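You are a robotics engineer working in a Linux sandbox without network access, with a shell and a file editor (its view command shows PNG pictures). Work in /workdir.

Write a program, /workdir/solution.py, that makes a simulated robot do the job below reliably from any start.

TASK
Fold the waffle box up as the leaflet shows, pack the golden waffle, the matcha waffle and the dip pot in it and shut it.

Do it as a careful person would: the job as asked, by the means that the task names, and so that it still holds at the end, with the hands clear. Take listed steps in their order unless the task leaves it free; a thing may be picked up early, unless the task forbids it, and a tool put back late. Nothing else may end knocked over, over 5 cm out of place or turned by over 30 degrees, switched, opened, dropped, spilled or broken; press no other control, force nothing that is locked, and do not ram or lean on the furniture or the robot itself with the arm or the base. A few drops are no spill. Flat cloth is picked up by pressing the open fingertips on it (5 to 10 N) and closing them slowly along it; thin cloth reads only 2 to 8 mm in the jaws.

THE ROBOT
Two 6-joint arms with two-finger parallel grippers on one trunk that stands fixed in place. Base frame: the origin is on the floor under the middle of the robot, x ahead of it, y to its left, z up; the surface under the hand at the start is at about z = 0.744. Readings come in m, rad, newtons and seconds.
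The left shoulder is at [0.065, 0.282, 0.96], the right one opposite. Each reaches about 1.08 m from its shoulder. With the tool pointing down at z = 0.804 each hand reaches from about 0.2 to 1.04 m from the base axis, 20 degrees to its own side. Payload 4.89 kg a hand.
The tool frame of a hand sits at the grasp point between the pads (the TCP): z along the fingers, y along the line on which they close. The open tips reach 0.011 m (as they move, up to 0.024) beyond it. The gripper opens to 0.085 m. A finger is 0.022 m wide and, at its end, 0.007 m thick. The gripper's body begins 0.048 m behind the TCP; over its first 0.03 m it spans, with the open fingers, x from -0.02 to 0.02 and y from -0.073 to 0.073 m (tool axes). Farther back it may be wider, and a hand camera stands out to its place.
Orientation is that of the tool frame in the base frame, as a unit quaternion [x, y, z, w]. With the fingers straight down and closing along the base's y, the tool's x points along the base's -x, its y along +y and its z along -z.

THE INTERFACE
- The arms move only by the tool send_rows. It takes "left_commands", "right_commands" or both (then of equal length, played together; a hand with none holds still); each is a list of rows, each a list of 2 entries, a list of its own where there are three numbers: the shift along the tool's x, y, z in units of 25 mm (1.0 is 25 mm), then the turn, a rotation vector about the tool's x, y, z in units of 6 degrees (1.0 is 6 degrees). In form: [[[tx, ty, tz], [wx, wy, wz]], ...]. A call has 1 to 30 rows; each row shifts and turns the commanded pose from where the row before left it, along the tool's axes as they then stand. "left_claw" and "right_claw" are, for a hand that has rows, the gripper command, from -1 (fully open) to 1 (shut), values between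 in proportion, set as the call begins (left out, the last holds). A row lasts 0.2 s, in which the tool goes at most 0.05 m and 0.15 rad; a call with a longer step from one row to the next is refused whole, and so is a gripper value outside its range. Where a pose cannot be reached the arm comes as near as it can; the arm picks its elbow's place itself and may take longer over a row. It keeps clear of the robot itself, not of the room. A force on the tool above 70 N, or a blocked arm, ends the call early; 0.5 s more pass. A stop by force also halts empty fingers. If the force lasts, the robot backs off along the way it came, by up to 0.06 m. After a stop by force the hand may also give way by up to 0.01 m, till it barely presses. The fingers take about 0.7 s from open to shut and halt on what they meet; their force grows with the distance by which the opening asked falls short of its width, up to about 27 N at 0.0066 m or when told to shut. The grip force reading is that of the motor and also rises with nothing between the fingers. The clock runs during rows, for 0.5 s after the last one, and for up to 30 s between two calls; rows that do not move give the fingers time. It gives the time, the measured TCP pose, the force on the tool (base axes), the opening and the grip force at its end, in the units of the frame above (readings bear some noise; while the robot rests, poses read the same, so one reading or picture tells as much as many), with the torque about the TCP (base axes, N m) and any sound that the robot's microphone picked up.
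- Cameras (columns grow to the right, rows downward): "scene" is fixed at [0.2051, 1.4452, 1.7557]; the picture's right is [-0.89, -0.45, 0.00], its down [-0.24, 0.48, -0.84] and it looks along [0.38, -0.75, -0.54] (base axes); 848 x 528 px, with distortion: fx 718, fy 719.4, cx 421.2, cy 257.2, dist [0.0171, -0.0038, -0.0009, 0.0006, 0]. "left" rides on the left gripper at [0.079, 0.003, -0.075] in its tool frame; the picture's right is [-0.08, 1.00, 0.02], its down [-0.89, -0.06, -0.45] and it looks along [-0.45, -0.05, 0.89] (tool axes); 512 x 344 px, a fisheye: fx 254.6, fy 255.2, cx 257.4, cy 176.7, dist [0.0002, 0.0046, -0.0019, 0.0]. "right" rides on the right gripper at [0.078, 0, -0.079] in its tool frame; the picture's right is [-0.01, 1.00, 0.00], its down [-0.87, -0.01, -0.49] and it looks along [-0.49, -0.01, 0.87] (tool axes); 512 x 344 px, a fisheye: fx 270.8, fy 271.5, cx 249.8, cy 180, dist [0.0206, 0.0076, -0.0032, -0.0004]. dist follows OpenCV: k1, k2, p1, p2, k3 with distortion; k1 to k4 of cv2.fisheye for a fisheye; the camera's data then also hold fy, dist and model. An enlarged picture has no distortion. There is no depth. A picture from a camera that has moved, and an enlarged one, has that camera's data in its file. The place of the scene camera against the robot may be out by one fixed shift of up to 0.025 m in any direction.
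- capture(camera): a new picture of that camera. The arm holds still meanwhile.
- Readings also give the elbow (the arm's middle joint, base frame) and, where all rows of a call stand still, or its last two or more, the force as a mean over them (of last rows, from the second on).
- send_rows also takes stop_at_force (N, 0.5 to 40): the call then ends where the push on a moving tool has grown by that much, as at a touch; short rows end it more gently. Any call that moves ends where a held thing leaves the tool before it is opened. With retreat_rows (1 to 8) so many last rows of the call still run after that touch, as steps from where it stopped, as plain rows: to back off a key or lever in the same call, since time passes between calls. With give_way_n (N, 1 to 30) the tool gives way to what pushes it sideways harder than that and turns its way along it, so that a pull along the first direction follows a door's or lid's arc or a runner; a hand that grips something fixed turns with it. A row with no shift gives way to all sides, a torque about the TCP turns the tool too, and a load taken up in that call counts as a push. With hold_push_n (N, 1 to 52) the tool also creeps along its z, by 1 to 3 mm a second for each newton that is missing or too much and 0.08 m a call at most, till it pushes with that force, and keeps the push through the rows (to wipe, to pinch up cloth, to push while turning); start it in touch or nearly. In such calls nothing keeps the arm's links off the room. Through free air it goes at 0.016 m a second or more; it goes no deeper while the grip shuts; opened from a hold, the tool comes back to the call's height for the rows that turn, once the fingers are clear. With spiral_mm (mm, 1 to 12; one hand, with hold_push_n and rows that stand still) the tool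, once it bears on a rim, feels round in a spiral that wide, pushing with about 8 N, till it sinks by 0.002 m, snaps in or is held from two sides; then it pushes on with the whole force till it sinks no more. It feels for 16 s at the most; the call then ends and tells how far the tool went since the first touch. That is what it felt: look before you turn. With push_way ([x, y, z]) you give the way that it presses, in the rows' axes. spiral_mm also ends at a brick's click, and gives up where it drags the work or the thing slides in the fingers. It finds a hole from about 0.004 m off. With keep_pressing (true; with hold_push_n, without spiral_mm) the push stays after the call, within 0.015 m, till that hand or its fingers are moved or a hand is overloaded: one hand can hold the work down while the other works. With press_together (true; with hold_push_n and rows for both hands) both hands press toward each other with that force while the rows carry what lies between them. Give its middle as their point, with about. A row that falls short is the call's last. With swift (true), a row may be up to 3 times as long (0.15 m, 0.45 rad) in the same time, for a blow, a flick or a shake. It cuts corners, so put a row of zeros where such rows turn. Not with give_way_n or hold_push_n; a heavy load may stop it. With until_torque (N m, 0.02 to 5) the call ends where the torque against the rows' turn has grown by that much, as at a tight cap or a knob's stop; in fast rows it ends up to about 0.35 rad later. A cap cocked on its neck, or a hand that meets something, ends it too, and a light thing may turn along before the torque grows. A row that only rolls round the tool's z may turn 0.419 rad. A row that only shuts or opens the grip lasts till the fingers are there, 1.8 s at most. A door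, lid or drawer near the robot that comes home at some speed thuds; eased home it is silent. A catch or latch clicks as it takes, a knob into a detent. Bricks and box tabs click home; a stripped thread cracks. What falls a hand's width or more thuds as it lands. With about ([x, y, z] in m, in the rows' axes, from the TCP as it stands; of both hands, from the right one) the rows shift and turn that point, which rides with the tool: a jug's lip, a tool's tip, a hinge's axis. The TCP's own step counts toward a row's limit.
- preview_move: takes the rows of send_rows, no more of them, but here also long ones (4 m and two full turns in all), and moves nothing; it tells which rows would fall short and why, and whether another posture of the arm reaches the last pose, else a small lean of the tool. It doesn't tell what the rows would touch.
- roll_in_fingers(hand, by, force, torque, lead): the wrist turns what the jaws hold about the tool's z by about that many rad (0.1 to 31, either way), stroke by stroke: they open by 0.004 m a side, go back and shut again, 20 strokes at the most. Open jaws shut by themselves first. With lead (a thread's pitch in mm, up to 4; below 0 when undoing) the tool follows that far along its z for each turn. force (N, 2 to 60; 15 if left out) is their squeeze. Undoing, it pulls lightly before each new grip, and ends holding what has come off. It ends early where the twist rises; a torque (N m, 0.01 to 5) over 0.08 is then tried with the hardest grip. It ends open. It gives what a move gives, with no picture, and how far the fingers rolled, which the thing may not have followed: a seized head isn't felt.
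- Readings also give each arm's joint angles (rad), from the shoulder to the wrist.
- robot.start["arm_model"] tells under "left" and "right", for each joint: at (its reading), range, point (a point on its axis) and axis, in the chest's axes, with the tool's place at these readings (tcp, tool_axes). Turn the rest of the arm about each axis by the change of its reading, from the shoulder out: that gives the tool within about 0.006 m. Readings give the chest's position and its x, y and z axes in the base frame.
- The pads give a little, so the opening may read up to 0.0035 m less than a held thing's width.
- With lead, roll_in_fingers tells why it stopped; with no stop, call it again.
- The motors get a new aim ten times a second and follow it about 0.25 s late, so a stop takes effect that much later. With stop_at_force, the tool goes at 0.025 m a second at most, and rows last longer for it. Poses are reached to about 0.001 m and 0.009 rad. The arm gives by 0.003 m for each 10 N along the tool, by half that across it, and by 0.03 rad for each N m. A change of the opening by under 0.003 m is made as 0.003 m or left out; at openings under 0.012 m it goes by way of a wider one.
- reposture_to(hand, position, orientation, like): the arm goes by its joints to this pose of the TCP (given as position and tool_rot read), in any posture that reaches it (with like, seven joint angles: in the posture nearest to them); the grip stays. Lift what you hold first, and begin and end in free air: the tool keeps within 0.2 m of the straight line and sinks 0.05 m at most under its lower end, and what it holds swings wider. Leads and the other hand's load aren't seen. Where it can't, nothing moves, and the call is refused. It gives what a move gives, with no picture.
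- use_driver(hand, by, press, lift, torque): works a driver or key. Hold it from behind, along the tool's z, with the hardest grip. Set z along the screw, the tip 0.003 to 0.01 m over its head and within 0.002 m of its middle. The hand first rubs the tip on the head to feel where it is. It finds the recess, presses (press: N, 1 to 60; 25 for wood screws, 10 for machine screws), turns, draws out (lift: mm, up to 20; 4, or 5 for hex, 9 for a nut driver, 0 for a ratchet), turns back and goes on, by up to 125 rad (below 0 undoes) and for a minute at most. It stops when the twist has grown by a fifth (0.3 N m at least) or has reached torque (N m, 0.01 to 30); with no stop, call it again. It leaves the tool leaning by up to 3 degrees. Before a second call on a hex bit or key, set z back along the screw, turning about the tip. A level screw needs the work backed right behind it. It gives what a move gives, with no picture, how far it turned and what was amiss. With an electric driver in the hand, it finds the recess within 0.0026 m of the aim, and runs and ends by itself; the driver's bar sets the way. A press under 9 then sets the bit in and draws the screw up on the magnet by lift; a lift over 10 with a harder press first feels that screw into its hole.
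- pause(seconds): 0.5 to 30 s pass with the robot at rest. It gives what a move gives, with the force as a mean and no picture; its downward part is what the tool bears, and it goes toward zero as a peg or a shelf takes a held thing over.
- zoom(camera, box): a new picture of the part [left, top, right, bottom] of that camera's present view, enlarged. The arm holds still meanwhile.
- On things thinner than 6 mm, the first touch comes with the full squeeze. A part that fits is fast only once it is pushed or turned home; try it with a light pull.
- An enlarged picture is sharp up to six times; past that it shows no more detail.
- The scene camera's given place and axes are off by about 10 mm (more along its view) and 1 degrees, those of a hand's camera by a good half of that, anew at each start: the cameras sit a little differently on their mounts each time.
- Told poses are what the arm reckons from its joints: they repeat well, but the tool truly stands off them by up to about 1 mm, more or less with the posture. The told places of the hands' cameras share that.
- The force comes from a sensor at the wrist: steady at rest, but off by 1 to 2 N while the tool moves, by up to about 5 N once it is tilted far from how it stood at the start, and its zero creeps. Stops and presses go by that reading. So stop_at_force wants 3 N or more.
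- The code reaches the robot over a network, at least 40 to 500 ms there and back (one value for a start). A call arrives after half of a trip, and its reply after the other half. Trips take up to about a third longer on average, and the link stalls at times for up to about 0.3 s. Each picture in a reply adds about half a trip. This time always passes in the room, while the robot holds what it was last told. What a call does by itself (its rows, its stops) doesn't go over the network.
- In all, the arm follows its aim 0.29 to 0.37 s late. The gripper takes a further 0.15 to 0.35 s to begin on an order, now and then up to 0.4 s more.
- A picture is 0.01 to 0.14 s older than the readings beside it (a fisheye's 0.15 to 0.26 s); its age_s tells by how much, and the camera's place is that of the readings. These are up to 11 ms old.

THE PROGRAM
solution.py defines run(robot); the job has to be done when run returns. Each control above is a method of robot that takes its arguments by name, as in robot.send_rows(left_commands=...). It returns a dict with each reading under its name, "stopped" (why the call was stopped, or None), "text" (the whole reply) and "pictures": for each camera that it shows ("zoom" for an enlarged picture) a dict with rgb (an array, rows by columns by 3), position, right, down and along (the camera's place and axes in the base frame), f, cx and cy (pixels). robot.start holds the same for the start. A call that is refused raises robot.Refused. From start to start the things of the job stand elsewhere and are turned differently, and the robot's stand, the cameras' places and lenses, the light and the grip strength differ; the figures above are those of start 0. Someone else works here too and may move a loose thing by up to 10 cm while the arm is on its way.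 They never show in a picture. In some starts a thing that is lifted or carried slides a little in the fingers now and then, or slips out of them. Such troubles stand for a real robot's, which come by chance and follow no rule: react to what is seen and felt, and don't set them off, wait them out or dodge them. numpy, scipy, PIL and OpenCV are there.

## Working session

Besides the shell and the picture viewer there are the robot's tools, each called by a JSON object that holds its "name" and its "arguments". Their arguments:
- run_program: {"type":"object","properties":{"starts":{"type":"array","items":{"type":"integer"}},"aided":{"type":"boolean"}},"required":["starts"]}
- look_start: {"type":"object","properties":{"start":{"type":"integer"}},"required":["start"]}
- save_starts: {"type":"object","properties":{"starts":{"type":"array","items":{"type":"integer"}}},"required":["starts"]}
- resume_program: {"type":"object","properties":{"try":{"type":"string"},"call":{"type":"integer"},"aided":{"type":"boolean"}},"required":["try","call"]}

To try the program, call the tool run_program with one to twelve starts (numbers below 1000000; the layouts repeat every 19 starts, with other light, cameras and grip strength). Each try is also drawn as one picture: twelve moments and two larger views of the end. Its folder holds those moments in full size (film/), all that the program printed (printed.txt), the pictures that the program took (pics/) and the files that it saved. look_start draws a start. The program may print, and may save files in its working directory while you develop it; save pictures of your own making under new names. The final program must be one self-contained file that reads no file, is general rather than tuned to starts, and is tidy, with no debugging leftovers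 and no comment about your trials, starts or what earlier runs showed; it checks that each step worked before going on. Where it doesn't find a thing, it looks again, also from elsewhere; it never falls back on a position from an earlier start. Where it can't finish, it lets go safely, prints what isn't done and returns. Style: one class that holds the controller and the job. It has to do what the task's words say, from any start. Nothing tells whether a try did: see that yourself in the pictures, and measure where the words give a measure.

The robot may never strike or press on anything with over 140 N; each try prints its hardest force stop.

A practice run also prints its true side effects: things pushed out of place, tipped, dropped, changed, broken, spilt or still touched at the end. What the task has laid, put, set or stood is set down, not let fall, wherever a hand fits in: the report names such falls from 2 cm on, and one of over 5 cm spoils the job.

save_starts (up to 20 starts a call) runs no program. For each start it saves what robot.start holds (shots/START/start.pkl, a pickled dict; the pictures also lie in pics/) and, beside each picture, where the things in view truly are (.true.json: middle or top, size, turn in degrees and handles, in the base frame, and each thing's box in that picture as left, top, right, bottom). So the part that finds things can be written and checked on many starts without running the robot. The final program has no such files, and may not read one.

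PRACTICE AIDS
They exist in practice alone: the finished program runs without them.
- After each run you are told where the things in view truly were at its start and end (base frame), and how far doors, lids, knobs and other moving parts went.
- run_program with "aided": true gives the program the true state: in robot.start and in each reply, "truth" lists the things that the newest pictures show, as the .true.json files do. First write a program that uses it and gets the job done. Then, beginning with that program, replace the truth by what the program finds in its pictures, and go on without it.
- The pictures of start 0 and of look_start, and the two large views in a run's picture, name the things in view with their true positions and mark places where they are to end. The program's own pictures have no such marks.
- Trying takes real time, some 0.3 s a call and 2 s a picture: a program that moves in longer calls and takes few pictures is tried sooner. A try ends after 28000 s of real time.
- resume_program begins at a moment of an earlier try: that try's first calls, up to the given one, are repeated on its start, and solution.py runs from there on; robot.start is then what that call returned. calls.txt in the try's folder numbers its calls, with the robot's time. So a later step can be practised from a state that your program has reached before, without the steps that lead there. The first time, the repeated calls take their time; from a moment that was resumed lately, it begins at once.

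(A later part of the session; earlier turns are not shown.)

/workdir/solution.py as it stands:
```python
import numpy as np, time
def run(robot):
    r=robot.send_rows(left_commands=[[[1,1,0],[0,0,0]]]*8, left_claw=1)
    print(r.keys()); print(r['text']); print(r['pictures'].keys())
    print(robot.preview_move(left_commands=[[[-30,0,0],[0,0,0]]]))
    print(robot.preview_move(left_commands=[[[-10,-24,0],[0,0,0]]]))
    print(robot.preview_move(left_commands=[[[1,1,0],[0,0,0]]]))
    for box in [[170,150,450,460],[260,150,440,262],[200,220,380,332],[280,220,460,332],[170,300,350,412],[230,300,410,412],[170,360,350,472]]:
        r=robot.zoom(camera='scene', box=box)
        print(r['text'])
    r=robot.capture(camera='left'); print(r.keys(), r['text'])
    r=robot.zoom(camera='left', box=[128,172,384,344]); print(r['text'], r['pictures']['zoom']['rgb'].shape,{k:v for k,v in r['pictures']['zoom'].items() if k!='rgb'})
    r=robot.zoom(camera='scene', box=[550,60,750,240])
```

```bash
cd /workdir; cut -c1-700 runs/003_start5/printed.txt | head -26; cat runs/003_start5/calls.txt; ls runs/003_start5/pics
```

```text
dict_keys(['stopped', 'text', 'time_s', 'left_position', 'left_tool_rot', 'left_ft_force', 'left_torque', 'left_gripper_width', 'left_grasp_force', 'left_joint angles', 'left_elbow', 'right_position', 'right_tool_rot', 'right_ft_force', 'right_torque', 'right_gripper_width', 'right_grasp_force', 'right_joint angles', 'right_elbow', "left joints allow a turn about the tool's z of", 'chest position', 'chest axes', 'truth', 'pictures'])
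time_s: 2.4
left_position: [0.3656, 0.3887, 1.0028]
left_tool_rot: [0.001, 1.0, -0.003, 0.003]
left_ft_force: [-0.2, -0.3, 0.2]
left_torque: [0.07, -0.02, 0.01]
left_gripper_width: 0.0
left_grasp_force: 18.5
left_joint angles: [-0.354, -0.51, 0.0, 2.304, 1.796, 1.564, -0.356]
left_elbow: [-0.1319, 0.3409, 1.3311]
right_position: [0.6938, -0.2799, 1.0106]
right_tool_rot: [0.002, 1.0, 0.001, 0.0]
right_ft_force: [-0.7, 1.3, 0.1]
right_torque: [-0.19, -0.09, 0.0]
right_gripper_width: 0.0852
right_grasp_force: 0.1
right_joint angles: [0.009, 0.377, 0.0, 1.457, 1.836, 1.569, 0.012]
right_elbow: [0.217, -0.412, 1.3549]
left joints allow a turn about the tool's z of: [2.618, -3.316]
chest position: [0.0001, 0.0001, 0.9601]
chest axes: [[1.0, 0.0001, 0.0], [-0.0001, 1.0, 0.0], [0.0, 0.0, 1.0]]
dict_keys([])
{'stopped': None, 'text': 'left hand would fall short: row 1 (row 1: joint 3 at its end (1 is at the shoulder); short by 0.18 m and 0.0 rad; no clear posture reaches the last pose from here)', 'left hand would fall short': 'row 1 (row 1: joint 3 at its end (1 is at the shoulder); short by 0.18 m and 0.0 rad; no clear posture reaches the last pose from here)', 'truth': [{'name': 'waffle box', 'centre': [0.829, 0.152, 0.736], 'size': [0.183, 0.153, 0.003], 'yaw': 31.0, 'tilt': 0, 'foot_top_z': [0.734, 0.737]}, {'name': 'golden waffle', 'centre': [0.919, -0.22, 0.743], 'size': [0.105, 0.049, 0.019], 'yaw': 135.0, 'tilt': 0, 'foot_top_z': [0.734, 0.753]}, {'name': 'waffle box inside', 'top': [0.
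{'stopped': None, 'text': 'left hand would fall short: row 1 (row 1: the arm would meet the other arm; short by 0.013 m and 0.0 rad; no clear posture reaches the last pose from here; it does with the tool turned by [-0.262, 0.0, 0.0] rad about the base axes)', 'left hand would fall short': 'row 1 (row 1: the arm would meet the other arm; short by 0.013 m and 0.0 rad; no clear posture reaches the last pose from here; it does with the tool turned by [-0.262, 0.0, 0.0] rad about the base axes)', 'truth': [{'name': 'waffle box', 'centre': [0.829, 0.152, 0.736], 'size': [0.183, 0.153, 0.003], 'yaw': 31.0, 'tilt': 0, 'foot_top_z': [0.734, 0.737]}, {'name': 'golden waffle', 'centre': [0.919, -0.22,
{'stopped': None, 'text': 'every row is in reach', 'every row is in reach': '', 'truth': [{'name': 'waffle box', 'centre': [0.829, 0.152, 0.736], 'size': [0.183, 0.153, 0.003], 'yaw': 31.0, 'tilt': 0, 'foot_top_z': [0.734, 0.737]}, {'name': 'golden waffle', 'centre': [0.919, -0.22, 0.743], 'size': [0.105, 0.049, 0.019], 'yaw': 135.0, 'tilt': 0, 'foot_top_z': [0.734, 0.753]}, {'name': 'waffle box inside', 'top': [0.828, 0.154, 0.737], 'size': [0.156, 0.116], 'yaw': 31.0}, {'name': 'matcha waffle', 'centre': [1.05, -0.296, 0.743], 'size': [0.105, 0.049, 0.019], 'yaw': -68.0, 'tilt': 0, 'foot_top_z': [0.734, 0.753]}, {'name': 'dip pot', 'centre': [0.762, -0.253, 0.746], 'size': [0.046, 0.046, 0
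1.69 times; it has an f, cx and cy of its own
1 2.4 s send_rows
2 2.7 s preview_move
3 3.0 s preview_move
4 3.3 s preview_move
5 3.6 s zoom
6 4.1 s zoom
7 4.5 s zoom
8 5.0 s zoom
9 5.5 s zoom
10 5.9 s zoom
11 6.4 s zoom
12 6.8 s capture
13 7.3 s zoom
14 7.8 s zoom
000_left.json
000_left.png
000_right.json
000_right.png
000_scene.json
000_scene.png
005_zoom.json
005_zoom.png
006_zoom.json
006_zoom.png
007_zoom.json
007_zoom.png
008_zoom.json
008_zoom.png
009_zoom.json
009_zoom.png
011_zoom.json
011_zoom.png
012_zoom.json
012_zoom.png
013_left.json
013_left.png
014_zoom.json
014_zoom.png
015_zoom.json
015_zoom.png
```

```bash
cd /workdir; mkdir -p dev; cat > dev/vis.py <<'EOF'
import numpy as np, cv2, json
def load(path):
    p=json.load(open(path.replace('.png','.json')))
    p['rgb']=cv2.imread(path)[:,:,::-1].copy()
    for k in ['position','right','down','along']: p[k]=np.array(p[k],float)
    return p
def project(p,X):
    X=np.asarray(X,float)
    d=X-p['position']; x=d@p['right']; y=d@p['down']; z=d@p['along']
    m=p.get('model'); k=p.get('dist')
    if m=='fisheye':
        r=np.hypot(x,y)+1e-12; t=np.arctan2(r,z); t2=t*t
        s=t*(1+t2*(k[0]+t2*(k[1]+t2*(k[2]+t2*k[3]))))/r
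        u,v=x*s,y*s
    else:
        u,v=x/z,y/z
        if m=='radial':
            r2=u*u+v*v; s=1+r2*(k[0]+r2*(k[1]+r2*k[4]))
            u,v=u*s+2*k[2]*u*v+k[3]*(r2+2*u*u), v*s+k[2]*(r2+2*v*v)+2*k[3]*u*v
    return np.stack([p['f']*u+p['cx'],p.get('fy',p['f'])*v+p['cy']],-1)
def rect(p,c,yaw,xr,yr,res):
    xs=np.arange(xr[0],xr[1],res); ys=np.arange(yr[0],yr[1],res)
    Y,X=np.meshgrid(ys,xs)   # columns = y, rows = x
    cs,sn=np.cos(yaw),np.sin(yaw)
    P=np.stack([c[0]+cs*X-sn*Y,c[1]+sn*X+cs*Y,np.full_like(X,c[2])],-1)
    uv=project(p,P).astype(np.float32)
    return cv2.remap(p['rgb'],uv[...,0],uv[...,1],cv2.INTER_CUBIC)
EOF
cat > tmp/r.py <<'EOF'
import sys; sys.path.insert(0,'dev')
from vis import *
out=None
for n in [5,6,7,8,9,11,12]:
    p=load(f'runs/003_start5/pics/{n:03d}_zoom.png')
    im=rect(p,[0.829,0.152,0.737],np.radians(30.8),(-.18,.18),(-.23,.37),0.0003)
    q=dict(p); q['rgb']=np.full_like(p['rgb'],255)
    m=cv2.erode(rect(q,[0.829,0.152,0.737],np.radians(30.8),(-.18,.18),(-.23,.37),0.0003),np.ones((5,5)))>250
    out=im if out is None else np.where(m,im,out)
cv2.imwrite('tmp/blank.png',out[:,:,::-1])
EOF
python3 tmp/r.py
```

```text
(no output)
```

View /workdir/tmp/blank.png

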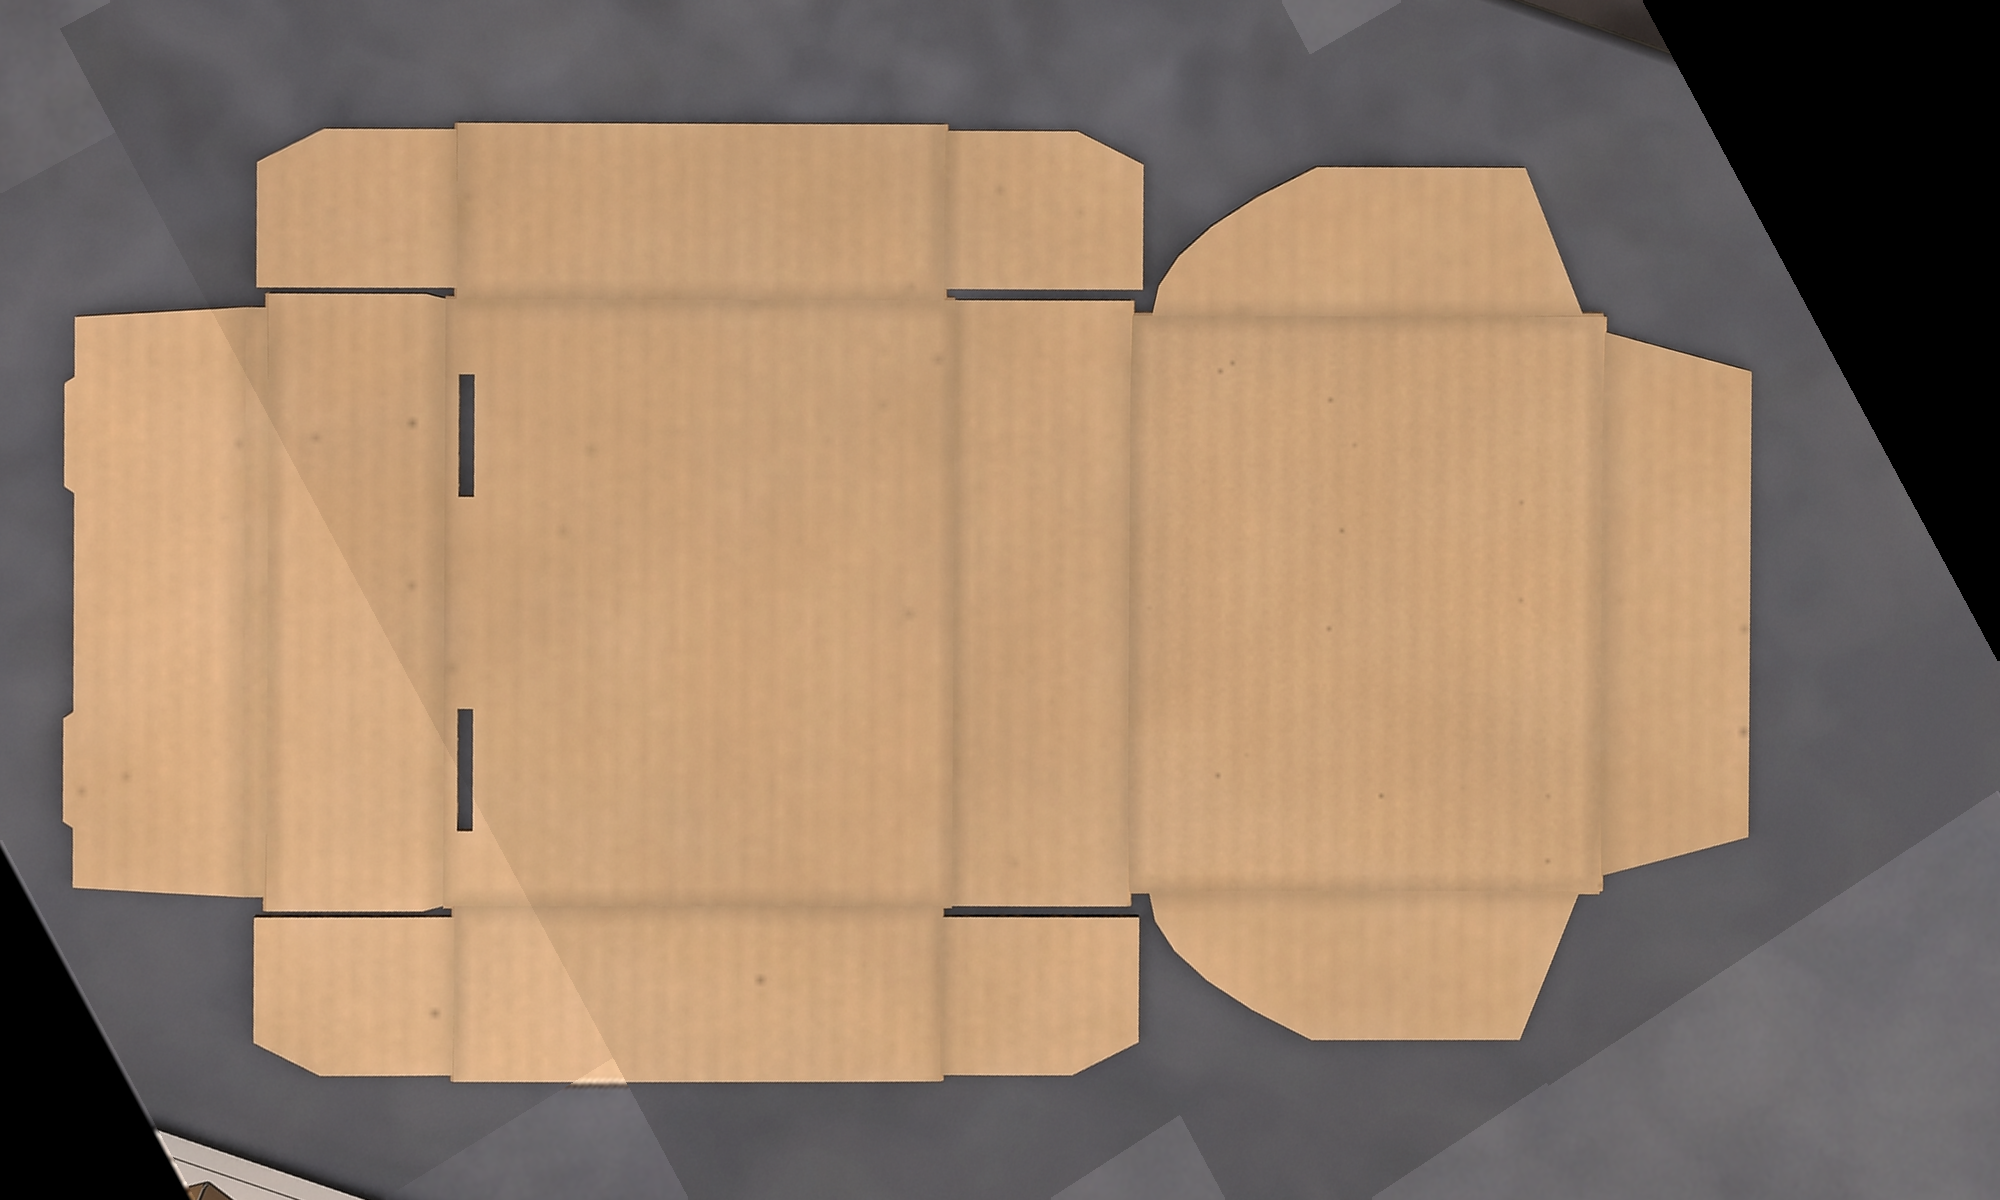

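View /workdir/runs/003_start5/pics/015_zoom.png

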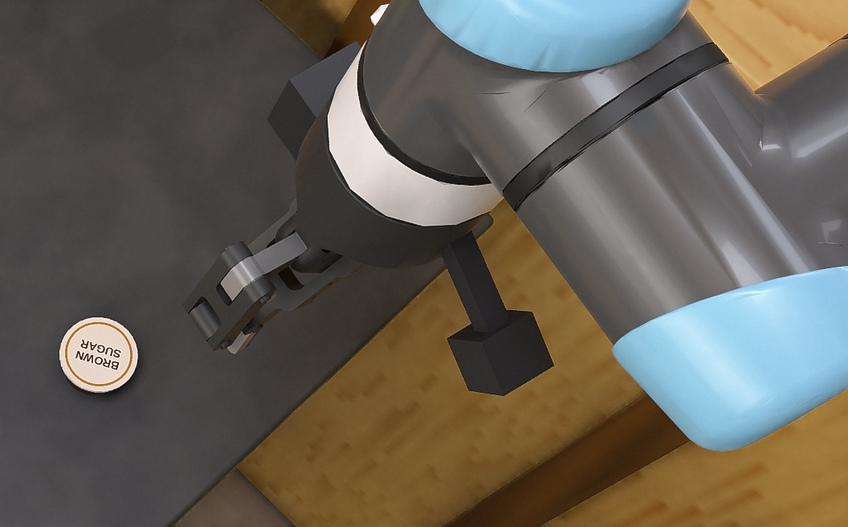

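```bash
cd /workdir
cat > dev/base.py <<'EOF'
import numpy as np, cv2, time
from scipy.spatial.transform import Rotation as Rot
np.set_printoptions(suppress=True, linewidth=200, precision=1)
HANDS=('left','right')
def turn(axis,deg):
    a=np.eye(3)['xyz'.index(axis)] if isinstance(axis,str) else np.asarray(axis,float)/np.linalg.norm(axis)
    return Rot.from_rotvec(a*np.radians(deg)).as_matrix()
DOWN=np.diag([-1.,1,-1])
def tiplen(w): return np.sqrt(57.5**2-(w/2-5.7)**2)-33
def V(*a): return np.array(a,float)
def project(p,X):
    d=np.asarray(X,float)-p['position']*1e3; x=d@p['right']; y=d@p['down']; z=d@p['along']
    m=p.get('model'); k=p.get('dist')
    if m=='fisheye':
        r=np.hypot(x,y)+1e-12; t=np.arctan2(r,z); t2=t*t
        s=t*(1+t2*(k[0]+t2*(k[1]+t2*(k[2]+t2*k[3]))))/r
        u,v=x*s,y*s
    else:
        u,v=x/z,y/z
    return np.stack([p['f']*u+p['cx'],p.get('fy',p['f'])*v+p['cy']],-1)
class Base:
    def __init__(s,robot):
        s.robot=robot; s.r=robot.start; s.cmd={h:s.meas(h) for h in HANDS}
        s.o=np.zeros(3); s.A=np.eye(3); s.scene=None
    def meas(s,h):
        return np.array(s.r[h+'_position'])*1e3, Rot.from_quat(s.r[h+'_tool_rot']).as_matrix()
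    def frame(s,x,y,z,yaw):
        s.o=V(x,y,z); s.A=turn('z',yaw)
    def truthframe(s):
        b=[t for t in s.r['truth'] if t['name']=='waffle box'][0]
        s.frame(b['centre'][0]*1e3,b['centre'][1]*1e3,(b['centre'][2]*1e3-1.5+b['foot_top_z'][0]*1e3)/2,b['yaw'])
    def W(s,p,R,off=(0,0,24.2)):
        Rw=s.A@R
        return s.o+s.A@np.asarray(p,float)-Rw@np.asarray(off,float), Rw
    def loc(s,h,off=(0,0,24.2),pose=None):
        p,R=pose or s.meas(h); return (p+R@np.asarray(off,float)-s.o)@s.A
    def go(s,paths,step=40,rstep=8,grip={},resync=(),wait=0,**kw):
        """paths: hand -> list of world poses"""
        for h in resync: s.cmd[h]=s.meas(h)
        n=max(len(v) for v in paths.values()); seq={h:[s.cmd[h]] for h in paths}
        for i in range(n):
            tg={h:v[min(i,len(v)-1)] for h,v in paths.items()}
            d={h:(tg[h][0]-seq[h][-1][0],Rot.from_matrix(seq[h][-1][1].T@tg[h][1]).as_rotvec()) for h in paths}
            m=int(np.ceil(max(max(np.linalg.norm(a)/step,np.degrees(np.linalg.norm(b))/rstep,1e-6) for a,b in d.values())))
            for h in paths:
                p,R=seq[h][-1]
                seq[h]+=[(p+d[h][0]*k/m,R@Rot.from_rotvec(d[h][1]*k/m).as_matrix()) for k in range(1,m+1)]
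        for h in paths: seq[h]+=[seq[h][-1]]*wait
        N=len(next(iter(seq.values())))-1
        for a in range(0,N,30):
            args=dict(kw)
            for h,q in seq.items():
                q=q[a:a+31]
                args[h+'_commands']=[[((p1-p0)@R0/25).tolist(),(np.degrees(Rot.from_matrix(R0.T@R1).as_rotvec())/6).tolist()] for (p0,R0),(p1,R1) in zip(q,q[1:])]
                if h in grip and a==0: args[h+'_claw']=float(np.clip(1-grip[h]/42.5,-1,1))
                s.cmd[h]=q[-1]
            s.r=s.robot.send_rows(**args)
            ex=[l for l in s.r['text'].split('\n') if not l.startswith(('left_','right_','chest','time_s')) and 'joints allow' not in l]
            if ex: print('   >>',ex)
            if s.r['stopped'] or 'hold_push_n' in kw:
                for h in paths: s.cmd[h]=s.meas(h)
                if s.r['stopped']: break
        return s.r['stopped']
    def angles(s,r=None):
        r=r or s.r; o=[]
        for t in r.get('truth',[]):
            if 'now' in t and abs(t['now'])>0.5: o.append(''.join(w[0] for w in t['name'].split()[2:]).upper()+'=%g'%t['now'])
            if t['name']=='waffle box': o.append('box%s y%g t%g'%((np.array(t['centre'])*1e3-s.o)@s.A,t['yaw'],t['tilt']))
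        return ' '.join(o)
    def log(s,tag,h,off=(0,0,24.2)):
        e=np.degrees(Rot.from_matrix(s.meas(h)[1]@s.cmd[h][1].T).as_rotvec())@s.A
        print(f"{s.r['time_s']:.0f} {tag} {h[0]} at",s.loc(h,off),'err',s.loc(h,off)-s.loc(h,off,s.cmd[h]),e,'F',np.array(s.r[h+'_ft_force'])@s.A,'w%.1f'%(s.r[h+'_gripper_width']*1e3),s.angles())
    def shot(s,c=(0,0,30),size=170):
        if s.scene is None:
            s.scene=s.robot.start.get('pictures',{}).get('scene') or s.robot.capture(camera='scene')['pictures']['scene']
        X=s.o+s.A@V(*c); u,v=project(s.scene,X); k=s.scene['f']*size/np.linalg.norm(X-s.scene['position']*1e3)
        r=s.robot.zoom(camera='scene',box=[int(max(0,u-k*1.3)),int(max(0,v-k*.81)),int(min(848,u+k*1.3)),int(min(528,v+k*.81))])
        print('   shot',s.angles(r)); return r
EOF
cat > dev/e1.py <<'EOF'
def run(robot):
    s=Base(robot); s.truthframe()
    L,R='left','right'
    RH=turn('x',35)@turn('z',90)@DOWN
    s.go({R:[s.W((20,-55,30),RH)],L:[s.W((-165,45,30),DOWN)]},grip={L:0,R:0}); s.log('above',L); s.log('above',R)
    s.go({L:[s.cmd[L]]},wait=2); s.log('zero',L)
    s.go({L:[s.W((-165,45,-10),DOWN)]},step=3,stop_at_force=4); s.log('touch',L)
    s.go({L:[s.cmd[L]]},wait=2); s.log('zero',L)
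    z=s.loc(L)[2]
    for dz in [1,0.5,0,-.5,-1,-1.5,-2,-3,-3,-3,0.5]:
        s.go({L:[s.W((-165,45,z+dz),DOWN)]},wait=2); s.log('dz%g'%dz,L)
    s.go({R:[s.W((20,-55,12),RH)]})
    s.go({R:[s.cmd[R]]},wait=8,hold_push_n=20,keep_pressing=True,push_way=(V(0,0,-1)@s.cmd[R][1]).tolist()); s.log('hold',R)
    off=(-11,0,24.2)
    for x in [-147,-145,-144,-143,-142.5,-142]:
        s.go({L:[s.W((x,45,z+0.7),DOWN,off)]},wait=2); s.log('x%g'%x,L,off)
    s.log('hold',R)
    s.shot()
    for a in [5,10,20,30,40,50,60]:
        r=50.3;t=np.radians(a)
        s.go({L:[s.W((-91.5-r*np.cos(t),45,z+0.7+r*np.sin(t)),DOWN,off)]},step=3,wait=2); s.log('a%g'%a,L,off)
        if a in(30,60): s.shot()
    s.go({L:[s.W((-150,45,80),DOWN,off)]},step=5,wait=2); s.log('rel',L,off)
    s.shot(); s.log('hold',R)
EOF
cat dev/base.py dev/e1.py > solution.py
```

```text
(no output)
```

{"name": "run_program", "arguments": {"starts": [11], "aided": true}}

```text
start 11: the program ran to its end; ended at 58 s after 35 calls; force stops 0; side effects: waffle box is still touched; picture: runs/004_start11/film.png
truly, at the start (base frame, m): waffle box middle [0.76, 0.197, 0.735], turned 12.0 degrees; golden waffle middle [0.673, -0.162, 0.743], turned 104.0 degrees; waffle box inside top [0.76, 0.199, 0.736], turned 12.0 degrees; matcha waffle middle [0.763, -0.077, 0.743], turned 111.0 degrees; dip pot middle [1.067, -0.292, 0.745], turned -13.0 degrees; waffle box left back ear middle [0.624, 0.274, 0.735], turned to 0.0 degrees (shut 90.0, open 0.0); waffle box left lid wing middle [0.614, 0.376, 0.735], turned to 0.0 degrees (shut 90.0, open 0.0); waffle box left side middle [0.645, 0.173, 0.735], turned to -0.0 degrees (shut 90.0, open 0.0); waffle box back wall middle [0.74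, 0.298, 0.735], turned to -0.0 degrees (shut 90.0, open 0.0); waffle box left front ear middle [0.666, 0.073, 0.735], turned to -0.0 degrees (shut 90.0, open 0.0); waffle box lid middle [0.72, 0.394, 0.735], turned to 0.0 degrees (shut 90.0, open 0.0); waffle box lid flap middle [0.701, 0.486, 0.735], turned to 0.0 degrees (shut 90.0, open 0.0)
truly, at the end (base frame, m): waffle box middle [0.761, 0.197, 0.735], turned 12.0 degrees; golden waffle middle [0.673, -0.162, 0.743], turned 104.0 degrees; waffle box inside top [0.761, 0.199, 0.736], turned 12.0 degrees; matcha waffle middle [0.763, -0.077, 0.743], turned 111.0 degrees; dip pot middle [1.067, -0.292, 0.745], turned -13.0 degrees; waffle box front wall middle [0.782, 0.096, 0.735], turned to 0.0 degrees (shut 90.0, open 0.0); waffle box wall top middle [0.788, 0.067, 0.735], turned to -0.0 degrees (shut 90.0, open 0.0); waffle box inner wall middle [0.794, 0.038, 0.735], turned to -0.0 degrees (shut 90.0, open 0.0); waffle box right front ear middle [0.898, 0.121, 0.735], turned to 0.0 degrees (shut 90.0, open 0.0); waffle box left side middle [0.646, 0.174, 0.735], turned to 1.3 degrees (shut 90.0, open 0.0); waffle box right side middle [0.877, 0.221, 0.735], turned to 0.0 degrees (shut 90.0, open 0.0); waffle box left back ear middle [0.625, 0.274, 0.735], turned to 0.0 degrees (shut 90.0, open 0.0); waffle box left front ear middle [0.666, 0.073, 0.735], turned to 0.0 degrees (shut 90.0, open 0.0); waffle box back wall middle [0.741, 0.299, 0.735], turned to -0.0 degrees (shut 90.0, open 0.0); waffle box left lid wing middle [0.615, 0.376, 0.735], turned to 0.0 degrees (shut 90.0, open 0.0); waffle box right back ear middle [0.856, 0.321, 0.735], turned to -0.0 degrees (shut 90.0, open 0.0)
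truly, parts that move: waffle box left back ear turns from 90 (shut) to 0 (open) degrees: 0 at the start, 0 to 0 on the way, 0 at the end; waffle box left lid wing turns from 90 (shut) to 0 (open) degrees: 0 at the start, 0 to 0 on the way, 0 at the end; waffle box left side turns from 90 (shut) to 0 (open) degrees: -0 at the start, -0 to 1.3 on the way, 1.3 at the end; waffle box back wall turns from 90 (shut) to 0 (open) degrees: -0 at the start, -0 to -0 on the way, -0 at the end; waffle box left front ear turns from 90 (shut) to 0 (open) degrees: -0 at the start, -0 to -0 on the way, 0 at the end; waffle box lid turns from 90 (shut) to 0 (open) degrees: 0 at the start, 0 to 0 on the way, 0 at the end; waffle box lid flap turns from 90 (shut) to 0 (open) degrees: 0 at the start, 0 to 0 on the way, 0 at the end; waffle box front wall turns from 90 (shut) to 0 (open) degrees: -0 at the start, -0 to -0 on the way, 0 at the end
.7   44.5   -0.4] err [ 0.3 -0.5  2.9] [0.  0.1 0.2] F [-2.3  0.6  8.2] w0.0 box[0.  0.  1.7] y12 t0
27 dz0.5 l at [-164.6   44.5   -0.4] err [ 0.4 -0.5 -0.6] [0.  0.1 0.2] F [-0.4 -0.4  1. ] w0.0 box[0.  0.  1.7] y12 t0
31 hold r at [ 19.3 -54.2   8.5] err [0. 0. 0.] [0. 0. 0.] F [-2.4  2.1 19. ] w0.0 box[ 1.  -0.2  1.7] y12 t0
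32 x-147 l at [-147.7   44.7    0.6] err [-0.7 -0.3  0.3] [0.  0.1 0.2] F [-0.  -0.2  0.4] w0.0 box[ 1.  -0.2  1.7] y12 t0
34 x-145 l at [-145.3   44.5    0.6] err [-0.3 -0.5  0.3] [0.  0.1 0.2] F [-0.5 -0.5  0.3] w0.0 box[ 1.  -0.2  1.7] y12 t0
35 x-144 l at [-144.7   44.8    0.9] err [-0.7 -0.2  0.6] [0.  0.1 0.2] F [-0.2  0.   0.2] w0.0 box[ 1.  -0.2  1.7] y12 t0
37 x-143 l at [-143.6   45.2    0.8] err [-0.6  0.2  0.5] [0.  0.1 0.2] F [-0.2 -0.5  0.1] w0.0 box[ 1.  -0.2  1.7] y12 t0
38 x-142.5 l at [-143.1   44.9    0.2] err [-0.6 -0.1 -0.1] [0.  0.2 0.2] F [-2.3 -0.3  0.4] w0.0 box[ 1.  -0.2  1.7] y12 t0
40 x-142 l at [-143.    44.9    0.3] err [-1.  -0.1 -0. ] [0.  0.2 0.2] F [-2.4 -0.3  0.7] w0.0 box[ 1.  -0.2  1.7] y12 t0
40 hold r at [ 19.5 -54.2   8.6] err [0.3 0.1 0.1] [-0.  -0.2 -0. ] F [-2.1  2.3 18.6] w0.0 box[ 1.  -0.2  1.7] y12 t0
   shot box[ 1.  -0.2  1.7] y12 t0
42 a5 l at [-141.7   44.2    4.8] err [-0.1 -0.8  0.1] [0.  0.1 0.2] F [-0.3  0.2 -0.2] w0.0 box[ 1.  -0.2  1.7] y12 t0 LS=1.3
44 a10 l at [-141.8   44.7    9.3] err [-0.8 -0.3  0.2] [0.  0.1 0.2] F [ 0.5 -0.   0.4] w0.0 box[ 1.  -0.2  1.7] y12 t0 LS=1.3
46 a20 l at [-139.5   45.2   17.7] err [-0.8  0.2  0.2] [0.  0.1 0.2] F [-0.  -0.1 -0.7] w0.0 box[ 1.  -0.2  1.7] y12 t0 LS=1.3
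48 a30 l at [-135.6   45.4   25.5] err [-0.6  0.4  0. ] [0.  0.1 0.2] F [0.1 0.3 0.3] w0.0 box[ 1.  -0.2  1.7] y12 t0 LS=1.3
   shot box[ 1.  -0.2  1.7] y12 t0 LS=1.3
50 a40 l at [-130.7   44.8   32.6] err [-0.7 -0.2 -0.1] [0.  0.1 0.2] F [-0.3 -0.3 -0.4] w0.0 box[ 1.  -0.2  1.7] y12 t0 LS=1.3
52 a50 l at [-124.1   44.8   39.2] err [-0.3 -0.2  0.3] [0.  0.1 0.2] F [-0.  -0.6 -0.2] w0.0 box[ 1.  -0.2  1.7] y12 t0 LS=1.3
54 a60 l at [-117.    44.7   44.2] err [-0.3 -0.3  0.3] [0.  0.1 0.2] F [-0.1 -0.5  0.7] w0.0 box[ 1.  -0.2  1.7] y12 t0 LS=1.3
   shot box[ 1.  -0.2  1.7] y12 t0 LS=1.3
57 rel l at [-150.3   45.2   79.9] err [-0.3  0.2 -0.1] [0.  0.1 0.2] F [ 0.5 -0.3 -0.4] w0.0 box[ 1.  -0.2  1.7] y12 t0 LS=1.3
   shot box[ 1.  -0.2  1.7] y12 t0 LS=1.3
57 hold r at [ 19.8 -54.3   8.5] err [ 0.6 -0.  -0. ] [-0.  -0.2  0. ] F [-2.3  2.1 20.4] w0.0 box[ 1.  -0.2  1.7] y12 t0 LS=1.3
```

```bash
cd /workdir; cat > last.sh <<'EOF'
#!/bin/bash
d=$(ls -d runs/* | sort -V | tail -1); echo $d; cat $d/printed.txt; ls $d/pics/*.png | xargs -n1 basename | tr '\n' ' '
EOF
chmod +x last.sh; ./last.sh
```

```text
runs/004_start11
4 above l at [-165.2   45.8   29.8] err [-0.2  0.8 -0.2] [0.1 0.2 0.2] F [0.  0.1 0.5] w0.0 box[0.  0.  1.7] y12 t0
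4 above r at [ 18.5 -54.   29.5] err [-1.5  1.  -0.5] [-0.1 -0.1  0.1] F [0.5 1.  0.3] w0.0 box[0.  0.  1.7] y12 t0
5 zero l at [-165.3   45.7   30. ] err [-0.3  0.7 -0. ] [0.  0.1 0.2] F [-0.1  0.2  0.8] w0.0 box[0.  0.  1.7] y12 t0
   >> ["stopped in row 13 (left hand): the force on the tool changed by as much as was asked; the commanded pose now lies on the row's line, as far along as the tool got"]
8 touch l at [-165.    45.6   -0.3] err [0. 0. 0.] [0. 0. 0.] F [0.  0.2 1.3] w0.0 box[0.  0.  1.7] y12 t0
10 zero l at [-165.    45.6   -0.3] err [0. 0. 0.] [0. 0. 0.] F [-0.1  0.1  0.4] w0.0 box[0.  0.  1.7] y12 t0
12 dz1 l at [-164.4   44.5    0.7] err [ 0.6 -0.5  0. ] [0.  0.1 0.2] F [ 0.1 -0.1  0.7] w0.0 box[0.  0.  1.7] y12 t0
13 dz0.5 l at [-164.4   44.5    0.6] err [ 0.6 -0.5  0.4] [0.  0.1 0.2] F [0.  0.1 1. ] w0.0 box[0.  0.  1.7] y12 t0
14 dz0 l at [-164.6   44.5   -0.4] err [ 0.4 -0.5 -0.1] [0.  0.1 0.2] F [-0.2 -0.1  0.7] w0.0 box[0.  0.  1.7] y12 t0
16 dz-0.5 l at [-164.6   44.5   -0.4] err [ 0.4 -0.5  0.4] [0.  0.1 0.2] F [-0.3 -0.3  0.9] w0.0 box[0.  0.  1.7] y12 t0
18 dz-1 l at [-164.7   44.5   -0.4] err [ 0.3 -0.5  0.9] [0.  0.1 0.2] F [-0.8  0.5  3.4] w0.0 box[0.  0.  1.7] y12 t0
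19 dz-1.5 l at [-164.7   44.5   -0.4] err [ 0.3 -0.5  1.4] [0.  0.1 0.2] F [-0.9 -0.   3.3] w0.0 box[0.  0.  1.7] y12 t0
21 dz-2 l at [-164.7   44.5   -0.4] err [ 0.3 -0.5  1.9] [0.  0.1 0.2] F [-1.3  0.4  5.9] w0.0 box[0.  0.  1.7] y12 t0
22 dz-3 l at [-164.7   44.5   -0.4] err [ 0.3 -0.5  2.9] [0.  0.1 0.2] F [-2.4  0.6  8.3] w0.0 box[0.  0.  1.7] y12 t0
24 dz-3 l at [-164.7   44.5   -0.4] err [ 0.3 -0.5  2.9] [0.  0.1 0.2] F [-2.2  0.6  8.2] w0.0 box[0.  0.  1.7] y12 t0
25 dz-3 l at [-164.7   44.5   -0.4] err [ 0.3 -0.5  2.9] [0.  0.1 0.2] F [-2.3  0.6  8.2] w0.0 box[0.  0.  1.7] y12 t0
27 dz0.5 l at [-164.6   44.5   -0.4] err [ 0.4 -0.5 -0.6] [0.  0.1 0.2] F [-0.4 -0.4  1. ] w0.0 box[0.  0.  1.7] y12 t0
31 hold r at [ 19.3 -54.2   8.5] err [0. 0. 0.] [0. 0. 0.] F [-2.4  2.1 19. ] w0.0 box[ 1.  -0.2  1.7] y12 t0
32 x-147 l at [-147.7   44.7    0.6] err [-0.7 -0.3  0.3] [0.  0.1 0.2] F [-0.  -0.2  0.4] w0.0 box[ 1.  -0.2  1.7] y12 t0
34 x-145 l at [-145.3   44.5    0.6] err [-0.3 -0.5  0.3] [0.  0.1 0.2] F [-0.5 -0.5  0.3] w0.0 box[ 1.  -0.2  1.7] y12 t0
35 x-144 l at [-144.7   44.8    0.9] err [-0.7 -0.2  0.6] [0.  0.1 0.2] F [-0.2  0.   0.2] w0.0 box[ 1.  -0.2  1.7] y12 t0
37 x-143 l at [-143.6   45.2    0.8] err [-0.6  0.2  0.5] [0.  0.1 0.2] F [-0.2 -0.5  0.1] w0.0 box[ 1.  -0.2  1.7] y12 t0
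38 x-142.5 l at [-143.1   44.9    0.2] err [-0.6 -0.1 -0.1] [0.  0.2 0.2] F [-2.3 -0.3  0.4] w0.0 box[ 1.  -0.2  1.7] y12 t0
40 x-142 l at [-143.    44.9    0.3] err [-1.  -0.1 -0. ] [0.  0.2 0.2] F [-2.4 -0.3  0.7] w0.0 box[ 1.  -0.2  1.7] y12 t0
40 hold r at [ 19.5 -54.2   8.6] err [0.3 0.1 0.1] [-0.  -0.2 -0. ] F [-2.1  2.3 18.6] w0.0 box[ 1.  -0.2  1.7] y12 t0
   shot box[ 1.  -0.2  1.7] y12 t0
42 a5 l at [-141.7   44.2    4.8] err [-0.1 -0.8  0.1] [0.  0.1 0.2] F [-0.3  0.2 -0.2] w0.0 box[ 1.  -0.2  1.7] y12 t0 LS=1.3
44 a10 l at [-141.8   44.7    9.3] err [-0.8 -0.3  0.2] [0.  0.1 0.2] F [ 0.5 -0.   0.4] w0.0 box[ 1.  -0.2  1.7] y12 t0 LS=1.3
46 a20 l at [-139.5   45.2   17.7] err [-0.8  0.2  0.2] [0.  0.1 0.2] F [-0.  -0.1 -0.7] w0.0 box[ 1.  -0.2  1.7] y12 t0 LS=1.3
48 a30 l at [-135.6   45.4   25.5] err [-0.6  0.4  0. ] [0.  0.1 0.2] F [0.1 0.3 0.3] w0.0 box[ 1.  -0.2  1.7] y12 t0 LS=1.3
   shot box[ 1.  -0.2  1.7] y12 t0 LS=1.3
50 a40 l at [-130.7   44.8   32.6] err [-0.7 -0.2 -0.1] [0.  0.1 0.2] F [-0.3 -0.3 -0.4] w0.0 box[ 1.  -0.2  1.7] y12 t0 LS=1.3
52 a50 l at [-124.1   44.8   39.2] err [-0.3 -0.2  0.3] [0.  0.1 0.2] F [-0.  -0.6 -0.2] w0.0 box[ 1.  -0.2  1.7] y12 t0 LS=1.3
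54 a60 l at [-117.    44.7   44.2] err [-0.3 -0.3  0.3] [0.  0.1 0.2] F [-0.1 -0.5  0.7] w0.0 box[ 1.  -0.2  1.7] y12 t0 LS=1.3
   shot box[ 1.  -0.2  1.7] y12 t0 LS=1.3
57 rel l at [-150.3   45.2   79.9] err [-0.3  0.2 -0.1] [0.  0.1 0.2] F [ 0.5 -0.3 -0.4] w0.0 box[ 1.  -0.2  1.7] y12 t0 LS=1.3
   shot box[ 1.  -0.2  1.7] y12 t0 LS=1.3
57 hold r at [ 19.8 -54.3   8.5] err [ 0.6 -0.  -0. ] [-0.  -0.2  0. ] F [-2.3  2.1 20.4] w0.0 box[ 1.  -0.2  1.7] y12 t0 LS=1.3
000_left.png 000_right.png 000_scene.png 030_zoom.png 037_zoom.png 042_zoom.png 044_zoom.png 
```

```bash
cd /workdir; cat >> dev/base.py <<'EOF'
_f=open('log.txt','w')
_print=print
def print(*a): _print(*a,file=_f,flush=True)
EOF
cat > last.sh <<'EOF'
#!/bin/bash
d=$(ls -d runs/* | sort -V | tail -1); echo $d; cat $(find $d -name log.txt) ; ls $d/pics/*.png | xargs -n1 basename | tr '\n' ' '
EOF
cat > sheet.py <<'EOF'
import sys,glob,cv2,numpy as np,re,os
# usage: sheet.py [run|-] [cols] [width] [from:to]
a=sys.argv[1:]+['-','3','560',':'][len(sys.argv)-1:]
d=sorted(glob.glob('runs/*'),key=lambda x:int(x[5:].split('_')[0]))[-1] if a[0]=='-' else glob.glob('runs/%s*'%a[0])[0]
fs=[f for f in sorted(glob.glob(d+'/pics/*.png'),key=lambda x:int(os.path.basename(x).split('_')[0])) if '/000_' not in f]
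fs=eval('fs[%s]'%a[3]) if ':' in a[3] else [fs[int(i)] for i in a[3].split(',')]
c=int(a[1]);w=int(a[2]);h=w*527//848
ims=[]
for f in fs:
    im=cv2.imread(f);k=min(w/im.shape[1],h/im.shape[0]);im=cv2.resize(im,None,fx=k,fy=k,interpolation=cv2.INTER_AREA)[:h,:w]
    o=np.zeros((h,w,3),np.uint8);o[:im.shape[0],:im.shape[1]]=im
    cv2.putText(o,os.path.basename(f).split('_')[0],(5,20),0,.6,(0,255,255),2);ims.append(o)
while len(ims)%c: ims.append(ims[0]*0)
cv2.imwrite('tmp/sheet.png',np.vstack([np.hstack(ims[i:i+c]) for i in range(0,len(ims),c)]))
EOF
cat > dev/e1.py <<'EOF'
def run(robot):
    s=Base(robot); s.truthframe()
    L,R='left','right'
    RH=turn('x',35)@turn('z',90)@DOWN
    s.go({R:[s.W((20,-55,30),RH)],L:[s.W((-165,45,30),DOWN)]},grip={L:0,R:0})
    s.go({L:[s.W((-165,45,-10),DOWN)]},step=3,stop_at_force=4); s.log('touch',L)
    z=s.loc(L)[2]
    s.go({R:[s.W((20,-55,12),RH)]})
    s.go({R:[s.cmd[R]]},wait=8,hold_push_n=20,keep_pressing=True,push_way=(V(0,0,-1)@s.cmd[R][1]).tolist()); s.log('hold',R)
    off=(-11,0,24.2)
    for x in [-147,-143,-141,-139.5]:
        s.go({L:[s.W((x,45,z),DOWN,off)]},wait=2); s.log('x%g'%x,L,off)
    for a in [3,6,10,20,30,40,50,60]:
        r=48;t=np.radians(a)
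        s.go({L:[s.W((-91.5-r*np.cos(t),45,z+r*np.sin(t)),DOWN,off)]},step=3,wait=2); s.log('a%g'%a,L,off)
        if a in(30,60): s.shot()
    s.go({L:[s.W((-150,45,80),DOWN,off)]},step=5,wait=2); s.log('rel',L,off)
    s.r=robot.pause(seconds=5); s.log('5s',L)
    s.shot(); s.log('hold',R)
    s.go({L:[s.W((-150,45,10),DOWN,off)]})
    for x,h in [(-130,10),(-115,12),(-105,15),(-97,25),(-93,30)]:
        s.go({L:[s.W((x,45,h),DOWN,off)]},step=5,wait=2); s.log('push',L,off)
    s.shot()
    s.go({L:[s.W((-150,45,30),DOWN,off)]},step=5,wait=2); s.log('rel',L,off)
    s.r=robot.pause(seconds=10); s.log('10s',L)
EOF
cat dev/base.py dev/e1.py > solution.py
```

```text
(no output)
```

{"name": "run_program", "arguments": {"starts": [11], "aided": true}}

```text
start 11: the program ran to its end; ended at 69 s after 30 calls; force stops 0; side effects: waffle box is still touched; picture: runs/005_start11/film.png
truly, at the start (base frame, m): waffle box middle [0.76, 0.197, 0.735], turned 12.0 degrees; golden waffle middle [0.673, -0.162, 0.743], turned 104.0 degrees; waffle box inside top [0.76, 0.199, 0.736], turned 12.0 degrees; matcha waffle middle [0.763, -0.077, 0.743], turned 111.0 degrees; dip pot middle [1.067, -0.292, 0.745], turned -13.0 degrees; waffle box left back ear middle [0.624, 0.274, 0.735], turned to 0.0 degrees (shut 90.0, open 0.0); waffle box left lid wing middle [0.614, 0.376, 0.735], turned to 0.0 degrees (shut 90.0, open 0.0); waffle box left side middle [0.645, 0.173, 0.735], turned to -0.0 degrees (shut 90.0, open 0.0); waffle box back wall middle [0.74, 0.298, 0.735], turned to -0.0 degrees (shut 90.0, open 0.0); waffle box left front ear middle [0.666, 0.073, 0.735], turned to -0.0 degrees (shut 90.0, open 0.0); waffle box lid middle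 [0.72, 0.394, 0.735], turned to 0.0 degrees (shut 90.0, open 0.0); waffle box lid flap middle [0.701, 0.486, 0.735], turned to 0.0 degrees (shut 90.0, open 0.0)
truly, at the end (base frame, m): waffle box middle [0.763, 0.198, 0.735], turned 11.0 degrees; golden waffle middle [0.673, -0.162, 0.743], turned 104.0 degrees; waffle box inside top [0.763, 0.199, 0.736], turned 11.0 degrees; matcha waffle middle [0.763, -0.077, 0.743], turned 111.0 degrees; dip pot middle [1.067, -0.292, 0.745], turned -13.0 degrees; waffle box front wall middle [0.783, 0.096, 0.735], turned to 0.0 degrees (shut 90.0, open 0.0); waffle box wall top middle [0.789, 0.067, 0.735], turned to -0.0 degrees (shut 90.0, open 0.0); waffle box left side middle [0.647, 0.175, 0.735], turned to 0.6 degrees (shut 90.0, open 0.0); waffle box left back ear middle [0.628, 0.275, 0.735], turned to 0.0 degrees (shut 90.0, open 0.0); waffle box inner wall middle [0.795, 0.038, 0.735], turned to -0.0 degrees (shut 90.0, open 0.0); waffle box right front ear middle [0.899, 0.12, 0.735], turned to 0.0 degrees (shut 90.0, open 0.0); waffle box right side middle [0.879, 0.22, 0.735], turned to 0.0 degrees (shut 90.0, open 0.0); waffle box left front ear middle [0.667, 0.074, 0.735], turned to 0.0 degrees (shut 90.0, open 0.0); waffle box back wall middle [0.743, 0.299, 0.735], turned to -0.0 degrees (shut 90.0, open 0.0); waffle box left lid wing middle [0.618, 0.378, 0.735], turned to 0.0 degrees (shut 90.0, open 0.0); waffle box right back ear middle [0.859, 0.321, 0.735], turned to -0.0 degrees (shut 90.0, open 0.0)
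truly, parts that move: waffle box left back ear turns from 90 (shut) to 0 (open) degrees: 0 at the start, 0 to 0 on the way, 0 at the end; waffle box left lid wing turns from 90 (shut) to 0 (open) degrees: 0 at the start, 0 to 0 on the way, 0 at the end; waffle box left side turns from 90 (shut) to 0 (open) degrees: -0 at the start, -0 to 4 on the way, 0.6 at the end; waffle box back wall turns from 90 (shut) to 0 (open) degrees: -0 at the start, -0 to -0 on the way, -0 at the end; waffle box left front ear turns from 90 (shut) to 0 (open) degrees: -0 at the start, -0 to -0 on the way, 0 at the end; waffle box lid turns from 90 (shut) to 0 (open) degrees: 0 at the start, 0 to 0 on the way, 0 at the end; waffle box lid flap turns from 90 (shut) to 0 (open) degrees: 0 at the start, 0 to 0 on the way, 0 at the end; waffle box front wall turns from 90 (shut) to 0 (open) degrees: -0 at the start, -0 to -0 on the way, 0 at the end
```

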